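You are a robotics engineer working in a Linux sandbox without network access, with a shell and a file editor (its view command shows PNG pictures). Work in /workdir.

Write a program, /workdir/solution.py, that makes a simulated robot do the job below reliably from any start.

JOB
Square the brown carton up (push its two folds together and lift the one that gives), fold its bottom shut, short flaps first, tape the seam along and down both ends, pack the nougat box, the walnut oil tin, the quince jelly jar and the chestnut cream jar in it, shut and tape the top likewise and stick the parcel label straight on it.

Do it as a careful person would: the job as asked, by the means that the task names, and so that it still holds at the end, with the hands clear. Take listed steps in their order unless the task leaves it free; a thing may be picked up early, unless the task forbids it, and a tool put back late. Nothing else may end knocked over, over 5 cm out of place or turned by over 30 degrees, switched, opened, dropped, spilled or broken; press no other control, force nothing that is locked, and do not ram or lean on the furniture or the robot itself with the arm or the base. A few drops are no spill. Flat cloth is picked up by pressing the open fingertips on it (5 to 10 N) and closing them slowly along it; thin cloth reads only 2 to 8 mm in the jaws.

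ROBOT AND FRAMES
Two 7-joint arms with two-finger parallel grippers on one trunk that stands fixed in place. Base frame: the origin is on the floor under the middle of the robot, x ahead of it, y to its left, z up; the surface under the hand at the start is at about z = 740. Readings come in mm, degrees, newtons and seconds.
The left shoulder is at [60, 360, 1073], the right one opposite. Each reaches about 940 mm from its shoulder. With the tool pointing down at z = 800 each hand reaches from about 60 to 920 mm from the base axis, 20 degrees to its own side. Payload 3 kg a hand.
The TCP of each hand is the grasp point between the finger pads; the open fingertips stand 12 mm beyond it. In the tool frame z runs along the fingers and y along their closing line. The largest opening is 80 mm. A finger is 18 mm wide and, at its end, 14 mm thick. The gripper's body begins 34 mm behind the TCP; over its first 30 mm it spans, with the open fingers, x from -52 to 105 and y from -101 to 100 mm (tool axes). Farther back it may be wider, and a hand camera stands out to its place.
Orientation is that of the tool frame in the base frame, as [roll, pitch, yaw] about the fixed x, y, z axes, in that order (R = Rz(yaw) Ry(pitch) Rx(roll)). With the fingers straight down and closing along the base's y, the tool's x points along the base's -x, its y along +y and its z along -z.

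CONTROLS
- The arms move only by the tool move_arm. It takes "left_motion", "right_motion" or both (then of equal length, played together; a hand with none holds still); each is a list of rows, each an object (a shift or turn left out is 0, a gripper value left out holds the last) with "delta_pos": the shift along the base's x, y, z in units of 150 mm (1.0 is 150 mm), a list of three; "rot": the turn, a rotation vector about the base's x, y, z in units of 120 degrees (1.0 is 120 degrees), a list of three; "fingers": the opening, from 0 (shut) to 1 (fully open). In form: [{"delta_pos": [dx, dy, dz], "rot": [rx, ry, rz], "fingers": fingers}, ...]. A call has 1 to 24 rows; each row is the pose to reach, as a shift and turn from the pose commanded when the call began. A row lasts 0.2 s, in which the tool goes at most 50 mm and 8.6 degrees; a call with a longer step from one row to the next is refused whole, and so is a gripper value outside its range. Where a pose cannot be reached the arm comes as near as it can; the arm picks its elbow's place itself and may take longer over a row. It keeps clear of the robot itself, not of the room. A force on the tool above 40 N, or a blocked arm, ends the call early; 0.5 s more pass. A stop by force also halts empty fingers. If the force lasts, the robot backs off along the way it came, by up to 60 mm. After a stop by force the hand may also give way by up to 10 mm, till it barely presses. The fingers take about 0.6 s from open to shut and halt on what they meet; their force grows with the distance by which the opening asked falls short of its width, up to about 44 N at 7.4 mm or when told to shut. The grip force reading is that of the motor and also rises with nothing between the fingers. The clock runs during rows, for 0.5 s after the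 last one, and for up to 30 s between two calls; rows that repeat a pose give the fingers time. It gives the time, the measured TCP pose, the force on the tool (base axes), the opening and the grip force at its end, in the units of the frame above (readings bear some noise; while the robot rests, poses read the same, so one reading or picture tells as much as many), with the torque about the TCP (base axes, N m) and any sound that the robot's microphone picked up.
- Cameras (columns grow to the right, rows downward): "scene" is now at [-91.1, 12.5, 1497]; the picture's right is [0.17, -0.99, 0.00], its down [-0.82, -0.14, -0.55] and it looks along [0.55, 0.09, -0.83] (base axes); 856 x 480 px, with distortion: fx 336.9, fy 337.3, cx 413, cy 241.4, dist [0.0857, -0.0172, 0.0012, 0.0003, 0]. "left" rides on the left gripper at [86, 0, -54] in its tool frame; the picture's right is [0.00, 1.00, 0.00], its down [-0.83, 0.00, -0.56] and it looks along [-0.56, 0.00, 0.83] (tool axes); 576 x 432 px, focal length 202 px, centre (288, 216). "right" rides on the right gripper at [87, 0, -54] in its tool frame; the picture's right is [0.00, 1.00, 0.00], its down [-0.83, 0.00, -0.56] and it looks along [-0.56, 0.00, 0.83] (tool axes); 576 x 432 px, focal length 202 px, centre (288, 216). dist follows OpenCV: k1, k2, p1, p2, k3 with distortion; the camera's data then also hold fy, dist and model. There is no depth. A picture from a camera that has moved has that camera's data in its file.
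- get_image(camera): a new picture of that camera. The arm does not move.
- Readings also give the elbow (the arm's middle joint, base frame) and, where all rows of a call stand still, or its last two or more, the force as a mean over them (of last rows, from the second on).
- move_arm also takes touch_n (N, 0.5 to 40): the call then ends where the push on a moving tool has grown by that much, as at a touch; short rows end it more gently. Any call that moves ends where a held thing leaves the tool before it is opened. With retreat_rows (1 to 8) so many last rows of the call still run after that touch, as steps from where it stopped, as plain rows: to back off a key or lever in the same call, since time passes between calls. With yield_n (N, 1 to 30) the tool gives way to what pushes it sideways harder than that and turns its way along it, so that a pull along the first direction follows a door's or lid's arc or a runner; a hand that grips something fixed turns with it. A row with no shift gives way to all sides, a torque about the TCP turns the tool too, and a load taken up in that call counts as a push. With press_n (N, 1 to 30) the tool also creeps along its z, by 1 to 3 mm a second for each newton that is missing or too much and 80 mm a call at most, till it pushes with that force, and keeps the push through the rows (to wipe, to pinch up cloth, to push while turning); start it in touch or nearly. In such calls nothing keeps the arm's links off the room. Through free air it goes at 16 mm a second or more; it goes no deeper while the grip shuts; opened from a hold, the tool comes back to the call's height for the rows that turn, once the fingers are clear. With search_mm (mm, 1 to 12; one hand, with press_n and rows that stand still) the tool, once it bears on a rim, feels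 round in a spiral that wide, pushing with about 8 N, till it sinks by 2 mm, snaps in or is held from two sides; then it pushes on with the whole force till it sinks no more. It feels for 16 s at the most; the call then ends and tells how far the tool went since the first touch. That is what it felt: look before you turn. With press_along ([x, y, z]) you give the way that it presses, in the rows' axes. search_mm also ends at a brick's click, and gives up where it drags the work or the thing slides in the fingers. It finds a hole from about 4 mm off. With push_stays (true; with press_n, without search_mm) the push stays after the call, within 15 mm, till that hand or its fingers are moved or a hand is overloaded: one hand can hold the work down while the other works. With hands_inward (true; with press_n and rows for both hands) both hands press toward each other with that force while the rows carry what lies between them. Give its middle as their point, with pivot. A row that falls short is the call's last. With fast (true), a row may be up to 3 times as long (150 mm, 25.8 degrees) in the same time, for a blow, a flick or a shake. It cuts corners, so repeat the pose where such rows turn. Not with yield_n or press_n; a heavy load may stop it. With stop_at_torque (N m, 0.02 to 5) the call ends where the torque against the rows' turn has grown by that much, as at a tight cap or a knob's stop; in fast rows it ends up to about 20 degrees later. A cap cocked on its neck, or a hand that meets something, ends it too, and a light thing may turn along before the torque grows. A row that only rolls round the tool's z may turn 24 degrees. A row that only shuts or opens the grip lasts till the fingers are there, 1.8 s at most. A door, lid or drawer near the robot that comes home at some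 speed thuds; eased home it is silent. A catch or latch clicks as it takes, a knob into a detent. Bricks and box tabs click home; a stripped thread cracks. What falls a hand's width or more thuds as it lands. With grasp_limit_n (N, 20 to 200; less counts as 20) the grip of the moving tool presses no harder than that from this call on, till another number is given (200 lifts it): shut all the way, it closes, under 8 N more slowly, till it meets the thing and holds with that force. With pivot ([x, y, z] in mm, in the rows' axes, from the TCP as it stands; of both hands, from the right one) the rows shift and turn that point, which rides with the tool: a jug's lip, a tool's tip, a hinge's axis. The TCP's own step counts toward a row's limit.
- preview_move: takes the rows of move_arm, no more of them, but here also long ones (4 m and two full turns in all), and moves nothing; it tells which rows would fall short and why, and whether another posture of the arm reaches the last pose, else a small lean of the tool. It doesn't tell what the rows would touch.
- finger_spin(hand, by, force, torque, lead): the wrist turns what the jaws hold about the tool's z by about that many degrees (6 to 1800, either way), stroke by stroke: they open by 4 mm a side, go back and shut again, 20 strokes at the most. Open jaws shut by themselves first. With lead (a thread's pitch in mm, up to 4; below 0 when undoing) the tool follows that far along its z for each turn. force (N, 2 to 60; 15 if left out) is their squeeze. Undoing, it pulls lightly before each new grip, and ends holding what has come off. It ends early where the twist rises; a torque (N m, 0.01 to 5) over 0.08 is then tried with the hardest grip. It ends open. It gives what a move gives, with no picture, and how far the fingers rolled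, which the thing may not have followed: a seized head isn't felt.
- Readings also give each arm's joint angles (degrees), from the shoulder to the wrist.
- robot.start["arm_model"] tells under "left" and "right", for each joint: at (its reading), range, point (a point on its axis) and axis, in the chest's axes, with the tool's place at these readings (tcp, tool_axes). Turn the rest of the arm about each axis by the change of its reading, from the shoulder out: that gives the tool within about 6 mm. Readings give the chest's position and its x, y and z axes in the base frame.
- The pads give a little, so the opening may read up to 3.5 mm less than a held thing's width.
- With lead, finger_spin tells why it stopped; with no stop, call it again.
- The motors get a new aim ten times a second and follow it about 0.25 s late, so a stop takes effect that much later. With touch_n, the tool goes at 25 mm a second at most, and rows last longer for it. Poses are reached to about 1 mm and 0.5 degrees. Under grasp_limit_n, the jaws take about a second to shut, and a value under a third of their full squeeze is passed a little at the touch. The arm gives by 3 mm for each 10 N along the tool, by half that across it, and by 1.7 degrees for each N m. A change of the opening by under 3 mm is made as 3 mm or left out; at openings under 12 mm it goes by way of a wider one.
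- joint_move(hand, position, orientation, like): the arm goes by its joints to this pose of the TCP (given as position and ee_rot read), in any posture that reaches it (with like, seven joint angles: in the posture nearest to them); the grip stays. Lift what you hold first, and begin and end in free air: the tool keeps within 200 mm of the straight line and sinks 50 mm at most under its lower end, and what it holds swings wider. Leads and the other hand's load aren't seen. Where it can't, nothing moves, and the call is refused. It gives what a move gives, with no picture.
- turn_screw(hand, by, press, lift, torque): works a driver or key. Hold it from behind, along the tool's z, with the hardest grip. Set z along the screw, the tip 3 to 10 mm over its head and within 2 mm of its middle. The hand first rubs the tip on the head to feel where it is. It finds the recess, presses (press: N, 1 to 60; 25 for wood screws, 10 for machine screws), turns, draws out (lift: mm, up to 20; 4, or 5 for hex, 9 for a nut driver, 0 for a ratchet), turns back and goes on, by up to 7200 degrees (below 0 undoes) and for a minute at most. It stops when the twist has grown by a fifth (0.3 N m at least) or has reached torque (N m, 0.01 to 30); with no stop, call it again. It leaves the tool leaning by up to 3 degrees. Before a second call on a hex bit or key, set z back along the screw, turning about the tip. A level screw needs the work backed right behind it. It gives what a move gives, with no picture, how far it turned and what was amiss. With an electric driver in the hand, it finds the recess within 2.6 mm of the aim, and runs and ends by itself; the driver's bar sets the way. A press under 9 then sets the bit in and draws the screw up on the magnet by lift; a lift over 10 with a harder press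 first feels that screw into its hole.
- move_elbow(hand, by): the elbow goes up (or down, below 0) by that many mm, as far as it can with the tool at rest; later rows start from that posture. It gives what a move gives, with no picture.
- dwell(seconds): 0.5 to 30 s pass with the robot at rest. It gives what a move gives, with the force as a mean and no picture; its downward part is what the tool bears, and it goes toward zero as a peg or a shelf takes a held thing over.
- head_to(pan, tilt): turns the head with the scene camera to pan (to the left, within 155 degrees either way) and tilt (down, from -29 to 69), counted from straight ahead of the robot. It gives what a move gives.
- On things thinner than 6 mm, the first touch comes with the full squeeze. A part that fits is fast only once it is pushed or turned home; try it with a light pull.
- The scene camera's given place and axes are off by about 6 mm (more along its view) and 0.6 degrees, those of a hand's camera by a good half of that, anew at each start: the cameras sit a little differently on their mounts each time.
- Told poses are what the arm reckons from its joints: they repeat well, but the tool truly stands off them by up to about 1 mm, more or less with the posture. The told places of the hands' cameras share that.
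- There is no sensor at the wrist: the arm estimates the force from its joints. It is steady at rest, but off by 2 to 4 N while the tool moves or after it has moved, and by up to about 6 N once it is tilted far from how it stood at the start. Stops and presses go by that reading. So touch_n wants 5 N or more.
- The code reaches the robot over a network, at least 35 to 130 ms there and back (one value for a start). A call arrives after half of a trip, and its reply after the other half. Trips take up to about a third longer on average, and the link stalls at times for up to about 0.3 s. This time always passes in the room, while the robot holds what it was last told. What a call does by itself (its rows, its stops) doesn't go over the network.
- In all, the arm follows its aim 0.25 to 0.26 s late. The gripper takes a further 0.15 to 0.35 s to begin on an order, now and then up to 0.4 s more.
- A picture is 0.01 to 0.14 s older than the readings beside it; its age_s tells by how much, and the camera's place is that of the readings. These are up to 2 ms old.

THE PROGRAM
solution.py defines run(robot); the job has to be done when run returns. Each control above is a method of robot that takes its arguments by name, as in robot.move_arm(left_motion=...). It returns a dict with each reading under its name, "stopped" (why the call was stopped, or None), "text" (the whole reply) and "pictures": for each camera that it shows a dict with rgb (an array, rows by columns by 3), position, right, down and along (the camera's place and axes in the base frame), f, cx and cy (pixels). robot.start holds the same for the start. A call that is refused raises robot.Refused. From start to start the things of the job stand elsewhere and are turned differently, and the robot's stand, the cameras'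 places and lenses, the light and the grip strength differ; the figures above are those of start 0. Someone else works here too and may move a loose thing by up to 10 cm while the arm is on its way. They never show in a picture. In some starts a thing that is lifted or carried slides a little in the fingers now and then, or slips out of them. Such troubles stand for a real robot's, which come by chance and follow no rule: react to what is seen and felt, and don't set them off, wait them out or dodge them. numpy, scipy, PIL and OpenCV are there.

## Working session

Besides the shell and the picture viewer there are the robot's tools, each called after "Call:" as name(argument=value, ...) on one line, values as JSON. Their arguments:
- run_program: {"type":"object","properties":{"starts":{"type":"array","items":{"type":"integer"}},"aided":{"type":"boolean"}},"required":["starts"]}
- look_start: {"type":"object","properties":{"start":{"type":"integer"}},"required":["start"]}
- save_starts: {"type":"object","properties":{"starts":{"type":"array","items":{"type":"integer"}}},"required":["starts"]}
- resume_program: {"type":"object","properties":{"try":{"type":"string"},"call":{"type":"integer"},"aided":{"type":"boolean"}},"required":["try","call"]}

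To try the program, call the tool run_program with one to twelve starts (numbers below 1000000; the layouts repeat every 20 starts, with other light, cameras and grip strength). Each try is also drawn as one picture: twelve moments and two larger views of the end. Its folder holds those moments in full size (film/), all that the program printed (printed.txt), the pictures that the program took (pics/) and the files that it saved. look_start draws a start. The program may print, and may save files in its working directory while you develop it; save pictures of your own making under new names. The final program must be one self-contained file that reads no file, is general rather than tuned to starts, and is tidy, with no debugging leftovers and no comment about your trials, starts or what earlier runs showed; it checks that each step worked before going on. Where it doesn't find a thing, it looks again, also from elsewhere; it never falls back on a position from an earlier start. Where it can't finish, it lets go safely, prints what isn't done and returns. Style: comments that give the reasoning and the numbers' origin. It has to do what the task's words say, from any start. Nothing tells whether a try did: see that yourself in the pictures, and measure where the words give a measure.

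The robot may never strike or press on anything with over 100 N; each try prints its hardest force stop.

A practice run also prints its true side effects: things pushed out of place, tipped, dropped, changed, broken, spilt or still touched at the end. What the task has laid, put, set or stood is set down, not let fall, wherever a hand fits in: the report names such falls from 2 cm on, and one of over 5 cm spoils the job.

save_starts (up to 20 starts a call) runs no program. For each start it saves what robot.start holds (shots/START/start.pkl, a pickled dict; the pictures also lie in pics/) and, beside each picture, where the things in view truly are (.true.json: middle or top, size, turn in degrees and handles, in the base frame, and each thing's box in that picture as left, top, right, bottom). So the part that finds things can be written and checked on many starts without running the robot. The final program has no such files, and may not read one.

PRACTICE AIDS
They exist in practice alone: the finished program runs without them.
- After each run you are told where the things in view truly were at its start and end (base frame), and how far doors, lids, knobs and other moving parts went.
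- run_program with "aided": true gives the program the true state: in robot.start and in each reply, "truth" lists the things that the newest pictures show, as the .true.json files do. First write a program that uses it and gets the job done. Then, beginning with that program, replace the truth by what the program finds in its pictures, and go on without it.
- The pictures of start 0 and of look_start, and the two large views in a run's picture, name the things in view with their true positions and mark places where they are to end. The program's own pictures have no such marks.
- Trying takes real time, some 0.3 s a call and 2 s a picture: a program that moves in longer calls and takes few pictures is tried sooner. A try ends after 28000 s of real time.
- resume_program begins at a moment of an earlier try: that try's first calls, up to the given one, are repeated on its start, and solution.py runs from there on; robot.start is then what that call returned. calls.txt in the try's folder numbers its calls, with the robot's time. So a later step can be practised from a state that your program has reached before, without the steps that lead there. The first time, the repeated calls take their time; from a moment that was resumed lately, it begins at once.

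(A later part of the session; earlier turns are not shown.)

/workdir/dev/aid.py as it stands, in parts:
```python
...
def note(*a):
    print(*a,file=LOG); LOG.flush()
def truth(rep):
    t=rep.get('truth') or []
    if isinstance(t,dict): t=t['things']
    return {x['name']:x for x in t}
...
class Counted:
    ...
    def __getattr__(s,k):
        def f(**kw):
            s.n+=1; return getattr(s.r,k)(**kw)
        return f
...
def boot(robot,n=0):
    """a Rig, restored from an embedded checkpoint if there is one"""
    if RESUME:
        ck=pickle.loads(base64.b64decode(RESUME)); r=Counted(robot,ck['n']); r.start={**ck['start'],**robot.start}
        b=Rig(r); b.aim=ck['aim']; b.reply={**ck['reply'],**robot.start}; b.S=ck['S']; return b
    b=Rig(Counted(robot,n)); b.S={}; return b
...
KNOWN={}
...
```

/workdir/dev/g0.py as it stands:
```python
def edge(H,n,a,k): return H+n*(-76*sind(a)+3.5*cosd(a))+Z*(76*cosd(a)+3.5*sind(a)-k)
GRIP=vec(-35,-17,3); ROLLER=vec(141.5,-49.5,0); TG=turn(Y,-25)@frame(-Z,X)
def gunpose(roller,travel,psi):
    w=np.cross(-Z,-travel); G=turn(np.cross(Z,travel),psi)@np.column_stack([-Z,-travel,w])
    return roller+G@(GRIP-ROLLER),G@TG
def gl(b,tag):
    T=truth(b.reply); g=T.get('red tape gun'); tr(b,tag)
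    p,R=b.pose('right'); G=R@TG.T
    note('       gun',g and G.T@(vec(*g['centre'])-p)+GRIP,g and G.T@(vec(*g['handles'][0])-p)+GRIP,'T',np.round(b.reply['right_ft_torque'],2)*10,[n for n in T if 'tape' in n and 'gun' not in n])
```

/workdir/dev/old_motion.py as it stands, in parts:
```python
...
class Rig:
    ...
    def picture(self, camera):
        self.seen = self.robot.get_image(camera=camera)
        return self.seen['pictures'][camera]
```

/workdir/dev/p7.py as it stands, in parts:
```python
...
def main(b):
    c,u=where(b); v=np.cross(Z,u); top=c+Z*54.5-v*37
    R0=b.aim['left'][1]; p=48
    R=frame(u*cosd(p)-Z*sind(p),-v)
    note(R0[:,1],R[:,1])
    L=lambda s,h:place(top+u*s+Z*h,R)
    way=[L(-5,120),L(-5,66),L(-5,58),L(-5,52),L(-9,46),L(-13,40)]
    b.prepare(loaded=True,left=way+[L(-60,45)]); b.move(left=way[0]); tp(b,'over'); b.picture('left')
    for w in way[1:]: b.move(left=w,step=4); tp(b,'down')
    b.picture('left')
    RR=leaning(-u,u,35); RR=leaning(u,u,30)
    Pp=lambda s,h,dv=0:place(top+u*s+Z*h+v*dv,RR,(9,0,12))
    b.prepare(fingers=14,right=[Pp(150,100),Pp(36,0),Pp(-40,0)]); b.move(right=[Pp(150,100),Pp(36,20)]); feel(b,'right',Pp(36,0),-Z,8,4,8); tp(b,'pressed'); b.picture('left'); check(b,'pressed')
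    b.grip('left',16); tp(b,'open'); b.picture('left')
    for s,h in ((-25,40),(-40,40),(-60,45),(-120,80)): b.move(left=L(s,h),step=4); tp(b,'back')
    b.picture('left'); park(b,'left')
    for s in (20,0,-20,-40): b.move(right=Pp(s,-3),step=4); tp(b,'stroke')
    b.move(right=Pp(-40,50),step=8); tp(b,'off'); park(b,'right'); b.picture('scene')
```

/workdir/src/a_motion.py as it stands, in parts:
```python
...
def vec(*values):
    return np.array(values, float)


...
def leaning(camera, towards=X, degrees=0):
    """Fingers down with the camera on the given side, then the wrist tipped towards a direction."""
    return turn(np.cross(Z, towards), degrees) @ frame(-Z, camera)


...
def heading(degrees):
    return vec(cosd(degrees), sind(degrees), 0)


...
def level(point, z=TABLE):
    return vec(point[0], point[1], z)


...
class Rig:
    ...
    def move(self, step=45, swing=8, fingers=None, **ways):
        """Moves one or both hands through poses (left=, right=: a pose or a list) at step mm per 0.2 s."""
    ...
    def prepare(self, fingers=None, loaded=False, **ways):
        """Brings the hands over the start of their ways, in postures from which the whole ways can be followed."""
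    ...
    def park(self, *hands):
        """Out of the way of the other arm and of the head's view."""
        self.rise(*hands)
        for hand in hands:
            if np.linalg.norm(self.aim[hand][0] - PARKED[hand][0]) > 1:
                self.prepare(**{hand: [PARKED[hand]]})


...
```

Call:
resume_program(try="072_start6", call=576, aided=true)

```text
start 6: the program ran to its end; ended at 1075 s after 17 calls; force stops 0; side effects: pc label is still touched; picture: runs/075_start6/film.png
truly, at the start (base frame, mm): brown carton middle [485.0, -125.0, 742.0], turned -90.0 degrees; nougat box middle [549.0, 222.0, 757.0], turned -14.0 degrees; brown carton inside top [440.0, -125.0, 818.0], turned -90.0 degrees; walnut oil tin middle [487.0, 105.0, 773.0], turned -118.0 degrees; quince jelly jar middle [373.0, 29.0, 771.0], turned -16.0 degrees; chestnut cream jar middle [436.0, 193.0, 771.0], turned 61.0 degrees; parcel label middle [593.0, 110.0, 815.0], turned -90.0 degrees; brown carton back top flap middle [574.0, -275.0, 751.0], turned to 0.0 degrees (shut 90.0, open 0.0); brown carton back wall middle [485.0, -275.0, 751.0], turned to 178.0 degrees (shut 90.0, open 0.0); label feeder middle [631.0, 110.0, 777.0], turned -90.0 degrees; leaflet middle [834.0, -200.0, 873.0], turned -90.0 degrees; brown carton front top flap middle [574.0, -125.0, 742.0], turned to 0.0 degrees (shut 90.0, open 0.0); brown carton left top flap middle [570.0, -90.0, 748.0], turned to 0.0 degrees (shut 90.0, open 0.0); brown carton back bottom flap middle [396.0, -275.0, 751.0], turned to 0.0 degrees (shut 90.0, open 0.0); brown carton left wall middle [485.0, -90.0, 748.0], turned to 2.0 degrees (shut 90.0, open 0.0); red tape gun middle [514.0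, -526.0, 769.0], turned 10.0 degrees
truly, at the end (base frame, mm): brown carton middle [439.0, -254.0, 792.0], turned 119.0 degrees; quince jelly jar middle [372.0, 29.0, 771.0], turned -16.0 degrees; parcel label middle [482.0, -251.0, 869.0], turned -152.0 degrees; brown carton front top flap middle [473.0, -236.0, 843.0], turned to 90.3 degrees (shut 90.0, open 0.0); brown carton right top flap middle [471.0, -153.0, 839.0], turned to 90.0 degrees (shut 90.0, open 0.0); brown carton back top flap middle [541.0, -198.0, 843.0], turned to 89.5 degrees (shut 90.0, open 0.0); brown carton left top flap middle [542.0, -281.0, 839.0], turned to 90.0 degrees (shut 90.0, open 0.0); brown carton right wall middle [453.0, -119.0, 792.0], turned to 90.0 degrees (shut 90.0, open 0.0); brown carton left wall middle [561.0, -315.0, 792.0], turned to 90.0 degrees (shut 90.0, open 0.0); leaflet middle [834.0, -200.0, 873.0], turned -90.0 degrees; label feeder middle [631.0, 110.0, 777.0], turned -90.0 degrees; red tape gun middle [579.0, -714.0, 769.0], turned 10.0 degrees
truly, parts that move: brown carton back top flap turns from 90 (shut) to 0 (open) degrees: 0 at the start, 0 to 89.5 on the way, 89.5 at the end; brown carton back wall turns from 90 (shut) to 0 (open) degrees: 178 at the start, 90 to 178 on the way, 90 at the end; brown carton front top flap turns from 90 (shut) to 0 (open) degrees: 0 at the start, 0 to 90.3 on the way, 90.3 at the end; brown carton left top flap turns from 90 (shut) to 0 (open) degrees: 0 at the start, 0 to 90 on the way, 90 at the end; brown carton back bottom flap turns from 90 (shut) to 0 (open) degrees: 0 at the start, 0 to 0 on the way, 0 at the end; brown carton left wall turns from 90 (shut) to 0 (open) degrees: 2 at the start, 2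 to 90 on the way, 90 at the end; brown carton right wall turns from 90 (shut) to 0 (open) degrees: 90 at the start, 90 to 90 on the way, 90 at the end; brown carton right top flap turns from 90 (shut) to 0 (open) degrees: 90 at the start, 90 to 90 on the way, 90 at the end
```

```bash
cd /workdir && dev/show 3 0.7 6 | grep -v -e ^swing -e refused | sed 's/l90 r90 f90 b90//; s/\[60.0, 90.0, 0.0\]//' | cut -c1-220
```

```text
[-0.6  0.  -0.8] [-0.4  0.6 -0.7]
  plan left (32, False, array([ 93.,  14., -39., 110.,  35.,  19.,  59.]))
  plan left (14, True, array([ 19.,  14.,  37., 112.,  -9.,  15.,  89.]))
over #586   ([439.0, -254.0, 792.0], 119.0) ([481.0, -249.0, 938.0], -152.0, 54, , [902.0, 975.0]) L [0. 0. 1.] R [ 0.  0. -0.] []
down #588   ([439.0, -254.0, 792.0], 119.0) ([481.0, -249.0, 884.0], -152.0, 54, , [848.0, 920.0]) L [ 1. -0.  1.] R [ 0.  1. -0.] []
down #589   ([439.0, -254.0, 792.0], 119.0) ([483.0, -251.0, 879.0], -152.0, 49, , [844.0, 913.0]) L [ 2. -0.  1.] R [ 0.  1. -0.] []
down #590   ([439.0, -254.0, 792.0], 119.0) ([484.0, -254.0, 875.0], -152.0, 42, , [844.0, 906.0]) L [1. 2. 1.] R [ 0.  1. -0.] []
down #591   ([439.0, -254.0, 792.0], 119.0) ([483.0, -252.0, 872.0], -152.0, 36, , [844.0, 900.0]) L [ 1.  1. -0.] R [ 0.  1. -0.] []
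down #592   ([439.0, -254.0, 792.0], 119.0) ([482.0, -251.0, 869.0], -152.0, 32, , [844.0, 894.0]) L [ 1.  0. -1.] R [ 0.  1. -0.] []
  plan right
Z,8,4,8); tp(b,'pressed'); b.picture('left'); check(b,'pressed')
    ~~~~~~~~~^^^^^^^^^^^^^^^^^^^^^^^^^^^^^^^^^^^^^^^^^^^^^^^^^^^
  File "solution.py", line 341, in prepare
    trail = self.bring(hand, rows[hand], others, loaded)
  File "solution.py", line 353, in bring
    raise Trouble(f'the {hand} arm has no posture for this step')
<run_path>.Trouble: the right arm has no posture for this step
```

View /workdir/v/a.jpg

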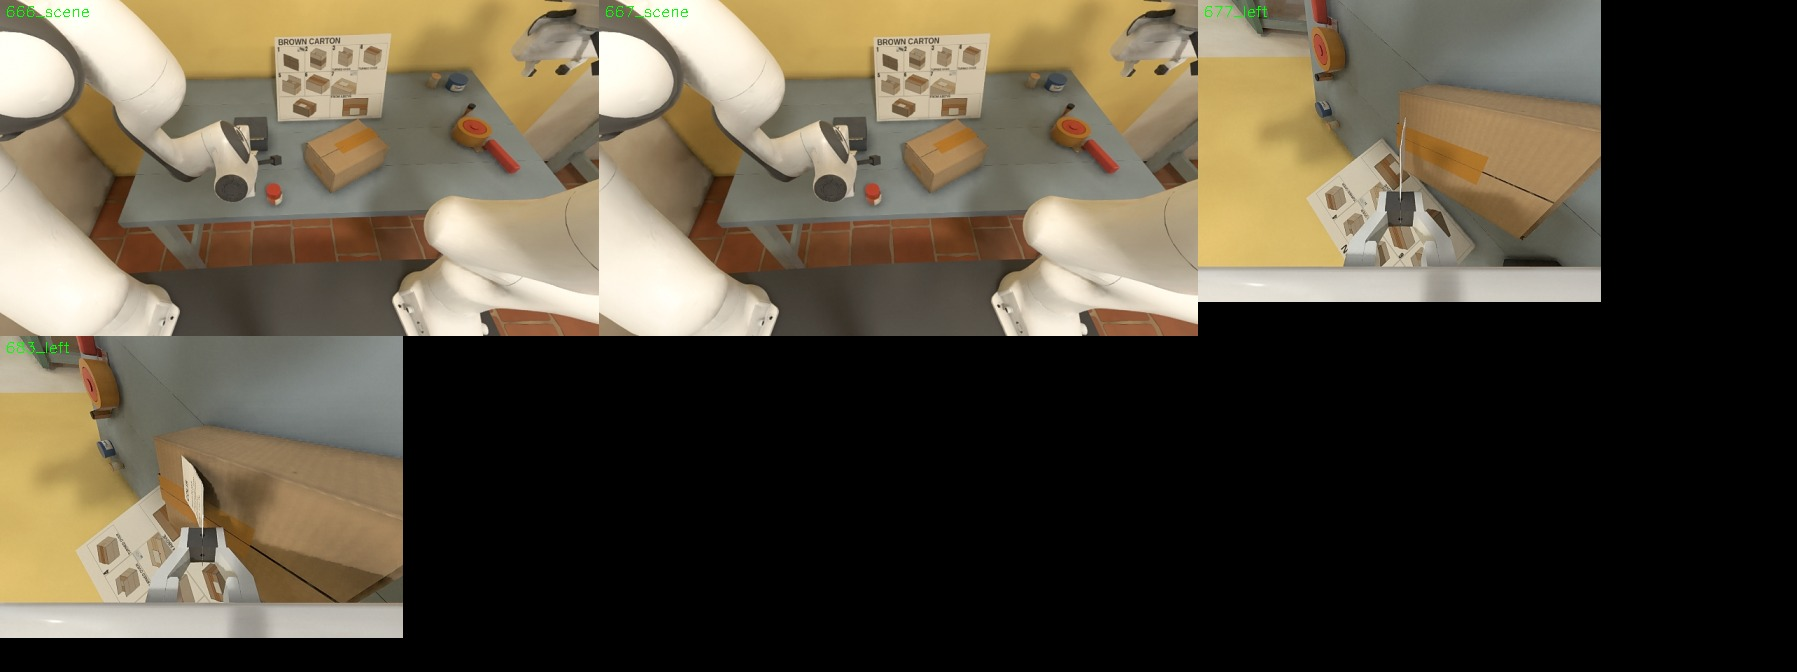

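```bash
cd /workdir && sed -i 's/s.n+=1; return getattr(s.r,k)(\*\*kw)/out=getattr(s.r,k)(**kw); s.n+=1; return out/' dev/aid.py && sed -i 's/right=\[Pp(150,100),Pp(36,0),Pp(-40,0)\]/right=[Pp(150,100),Pp(46,0)]/; s/Pp(36,/Pp(46,/g; s/RR=leaning(u,u,30)/RR=leaning(-u,u,45)/; s/RR,(9,0,12)/RR,(-9,0,12)/' dev/p7.py && sed -i 's/RR=leaning(-u,u,45)/RR=leaning(u,u,25)/; s/RR,(-9,0,12)/RR,(9,0,12)/' dev/p7.py && dev/rs 72 label src/a_motion.py dev/aid.py dev/g0.py dev/p7.py
```

```text
072_start6 call 576
```

Call:
resume_program(try="072_start6", call=576, aided=true)

```text
start 6: the program ran to its end; ended at 1124 s after 44 calls; force stops 0; side effects: none; picture: runs/076_start6/film.png
truly, at the start (base frame, mm): brown carton middle [485.0, -125.0, 742.0], turned -90.0 degrees; nougat box middle [549.0, 222.0, 757.0], turned -14.0 degrees; brown carton inside top [440.0, -125.0, 818.0], turned -90.0 degrees; walnut oil tin middle [487.0, 105.0, 773.0], turned -118.0 degrees; quince jelly jar middle [373.0, 29.0, 771.0], turned -16.0 degrees; chestnut cream jar middle [436.0, 193.0, 771.0], turned 61.0 degrees; parcel label middle [593.0, 110.0, 815.0], turned -90.0 degrees; brown carton back top flap middle [574.0, -275.0, 751.0], turned to 0.0 degrees (shut 90.0, open 0.0); brown carton back wall middle [485.0, -275.0, 751.0], turned to 178.0 degrees (shut 90.0, open 0.0); label feeder middle [631.0, 110.0, 777.0], turned -90.0 degrees; leaflet middle [834.0, -200.0, 873.0], turned -90.0 degrees; brown carton front top flap middle [574.0, -125.0, 742.0], turned to 0.0 degrees (shut 90.0, open 0.0); brown carton left top flap middle [570.0, -90.0, 748.0], turned to 0.0 degrees (shut 90.0, open 0.0); brown carton back bottom flap middle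 [396.0, -275.0, 751.0], turned to 0.0 degrees (shut 90.0, open 0.0); brown carton left wall middle [485.0, -90.0, 748.0], turned to 2.0 degrees (shut 90.0, open 0.0); red tape gun middle [514.0, -526.0, 769.0], turned 10.0 degrees
truly, at the end (base frame, mm): brown carton middle [427.0, -227.0, 792.0], turned 115.0 degrees; quince jelly jar middle [372.0, 29.0, 771.0], turned -16.0 degrees; parcel label middle [467.0, -218.0, 845.0], turned -154.0 degrees; red tape gun middle [579.0, -714.0, 769.0], turned 10.0 degrees
truly, parts that move: brown carton back top flap turns from 90 (shut) to 0 (open) degrees: 0 at the start, 0 to 89.5 on the way, 89.4 at the end; brown carton back wall turns from 90 (shut) to 0 (open) degrees: 178 at the start, 90 to 178 on the way, 90 at the end; brown carton front top flap turns from 90 (shut) to 0 (open) degrees: 0 at the start, 0 to 90.3 on the way, 90.2 at the end; brown carton left top flap turns from 90 (shut) to 0 (open) degrees: 0 at the start, 0 to 90 on the way, 89.9 at the end; brown carton back bottom flap turns from 90 (shut) to 0 (open) degrees: 0 at the start, 0 to 0 on the way, 0 at the end; brown carton left wall turns from 90 (shut) to 0 (open) degrees: 2 at the start, 2 to 90 on the way, 90 at the end; brown carton right wall turns from 90 (shut) to 0 (open) degrees: 90 at the start, 90 to 90 on the way, 90 at the end; brown carton right top flap turns from 90 (shut) to 0 (open) degrees: 90 at the start, 89.9 to 90 on the way, 89.9 at the end
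```

```bash
cd /workdir && dev/show 2 0.8 4 | grep -v -e ^swing -e refused -e ^down | sed 's/l90 r90 f90 b90//; s/\[60.0, 90.0, 0.0\]//' | cut -c1-220
```

```text
[-0.6  0.  -0.8] [-0.4  0.6 -0.7]
  plan left (32, False, array([ 93.,  14., -39., 110.,  35.,  19.,  59.]))
  plan left (13, True, array([ 19.,  14.,  38., 112., -10.,  15.,  89.]))
over #582   ([439.0, -254.0, 792.0], 119.0) ([483.0, -249.0, 939.0], -151.0, 51, , [904.0, 974.0]) L [ 2.  2. -2.] R [1. 1. 1.] []
  plan right (2, True, array([  -8.,   -4.,   -0.,  114.,   20.,   86., -131.]))
  feel 3.5 0.2r 0.7r 3.4r 6.5r 11.4r
pressed #598  l90 r90 f90 b89 ([439.0, -254.0, 792.0], 119.0) ([483.0, -250.0, 868.0], -151.0, 41, , [845.0, 892.0]) L [ 2. -1. -3.] R [-3.  1. 12.] []
== checkpoint pressed 599
open #600  l90 r90 f90 b89 ([439.0, -254.0, 792.0], 119.0) ([482.0, -249.0, 864.0], -151.0, 32, , [845.0, 884.0]) L [ 2.  0. -2.] R [-1.  1.  8.] []
back #602  l90 r90 f90 b89 ([439.0, -254.0, 792.0], 119.0) ([479.0, -242.0, 846.0], -151.0, 3, , [845.0, 847.0]) L [ 0.  1. -1.] R [-1.  1.  8.] []
back #603  l90 r90 f90 b89 ([439.0, -254.0, 792.0], 119.0) ([479.0, -242.0, 846.0], -151.0, 2, , [845.0, 847.0]) L [ 1. -1. -2.] R [-1.  1.  8.] []
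back #604  l90 r90 f90 b89 ([439.0, -254.0, 792.0], 119.0) ([479.0, -242.0, 846.0], -151.0, 2, , [845.0, 847.0]) L [ 0.  2. -1.] R [-1.  1.  8.] []
back #605  l90 r90 f90 b89 ([439.0, -254.0, 792.0], 119.0) ([479.0, -242.0, 846.0], -151.0, 2, , [845.0, 847.0]) L [ 2. -2. -2.] R [-1.  1.  8.] []
  plan left (34, False, array([-31., -31.,   0., 140.,   0.,  71., -31.]))
stroke #609  l90 r90 f90 b89 ([434.0, -242.0, 792.0], 117.0) ([474.0, -231.0, 845.0], -152.0, 0, , [845.0, 845.0]) L [ 1.  1. -1.] R [-0. -3.  6.] []
stroke #610  l90 r90 f90 b89 ([432.0, -236.0, 792.0], 117.0) ([471.0, -226.0, 845.0], -153.0, 0, , [845.0, 845.0]) L [ 1.  1. -1.] R [ 1. -4.  4.] []
stroke #611  l90 r90 f90 b89 ([430.0, -233.0, 792.0], 116.0) ([470.0, -223.0, 845.0], -153.0, 0, , [845.0, 845.0]) L [ 1.  1. -1.] R [ 2. -3.  6.] []
stroke #612  l90 r90 f90 b89 ([427.0, -227.0, 792.0], 115.0) ([467.0, -218.0, 845.0], -154.0, 0, , [845.0, 845.0]) L [ 1.  1. -1.] R [ 2. -2.  6.] []
off #613  l90 r90 f90 b89 ([427.0, -227.0, 792.0], 115.0) ([467.0, -218.0, 845.0], -154.0, 0, , [845.0, 845.0]) L [ 0. -0. -0.] R [1. 0. 0.] []
  plan right (34, True, array([-41., -25.,   2., 135.,   1.,  69., -39.]))
```

View /workdir/v/a.jpg

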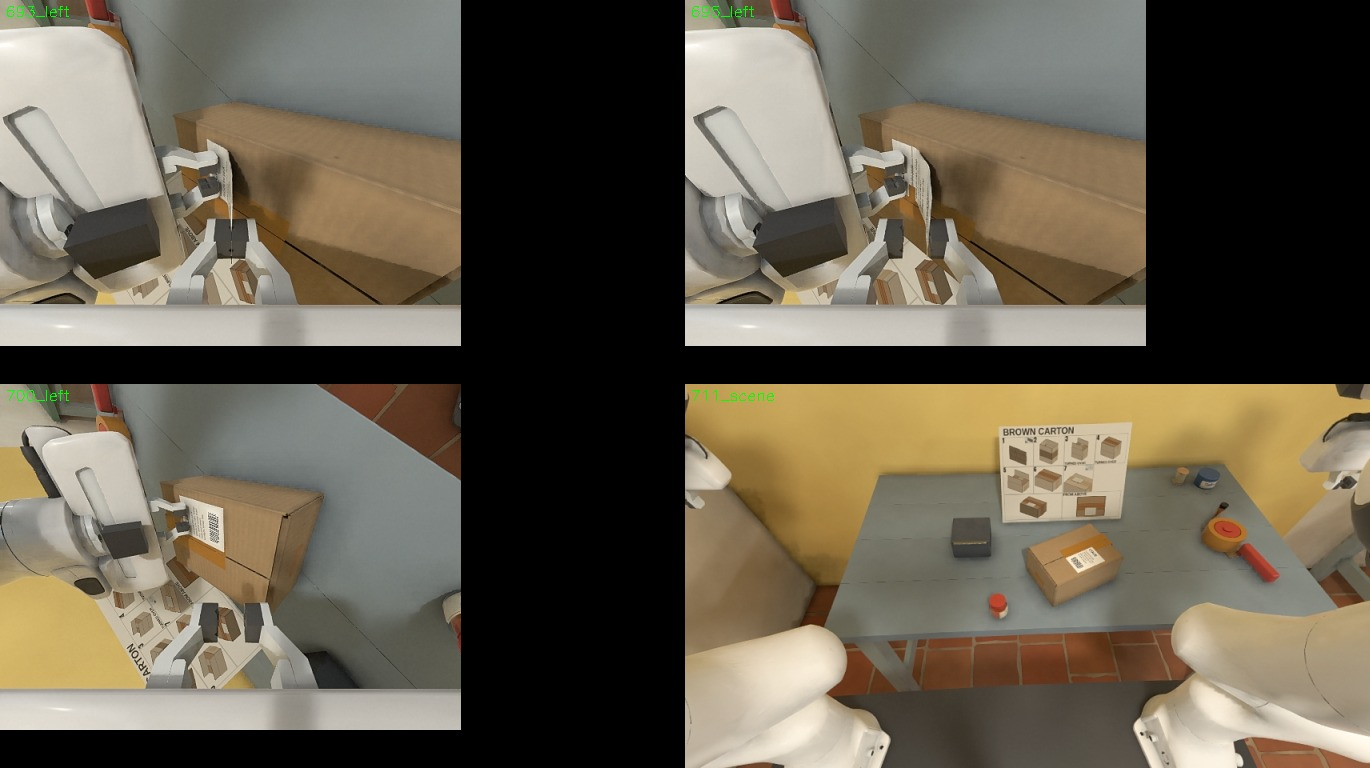

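```bash
cd /workdir
cat > dev/s1.py <<'E'
def run(robot):
    b=boot(robot); meta=[]
    def shot(cam,tag):
        p=b.picture(cam); T=truth(b.seen); KNOWN.update(T)
        meta.append(dict(tag=tag,cam=cam,pose=None if cam=='scene' else b.pose(cam),pic={**{k:v for k,v in p.items() if k!='rgb'},'png':cv2.imencode('.png',p['rgb'])[1]}))
    def view(hand,target,d,back,z,lean,tag):
        pose=(level(target,z)+d*back,leaning(d,d,lean))
        try: b.prepare(**{hand:[pose]}); b.move(**{hand:pose}); shot(hand,tag)
        except Trouble as e: note(tag,e)
    try:
        b.park('left','right'); robot.head_to(pan=-12,tilt=52); shot('scene','scene'); shot('left','park'); shot('right','park')
        f=KNOWN['brown carton']; u=heading(f['yaw']); v=np.cross(Z,u); m=vec(*f['centre'])+u*75
        for hand,s in (('left',1),('right',-1)):
            for k,(d,back,z,lean) in enumerate(((-v,60,1000,0),(-u*s,90,1010,10),(u*s,80,1020,-12))): view(hand,m,d,back,z,lean,'flat%d'%k)
            if hand=='left':
                for n in ('nougat box','walnut oil tin','quince jelly jar','parcel label'):
                    if n in KNOWN: view(hand,vec(*KNOWN[n]['centre']),-X if n!='walnut oil tin' else Y,-40,930,0,n)
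            else:
                view(hand,vec(*KNOWN['red tape gun']['centre']),-X,20,1000,0,'gun')
            b.park(hand)
    except Exception: note(traceback.format_exc()[-600:])
    pickle.dump(dict(meta=meta,truth=KNOWN),open('survey.pkl','wb'))
E
dev/mk src/a_motion.py dev/aid.py dev/s1.py
```

```text
(no output)
```

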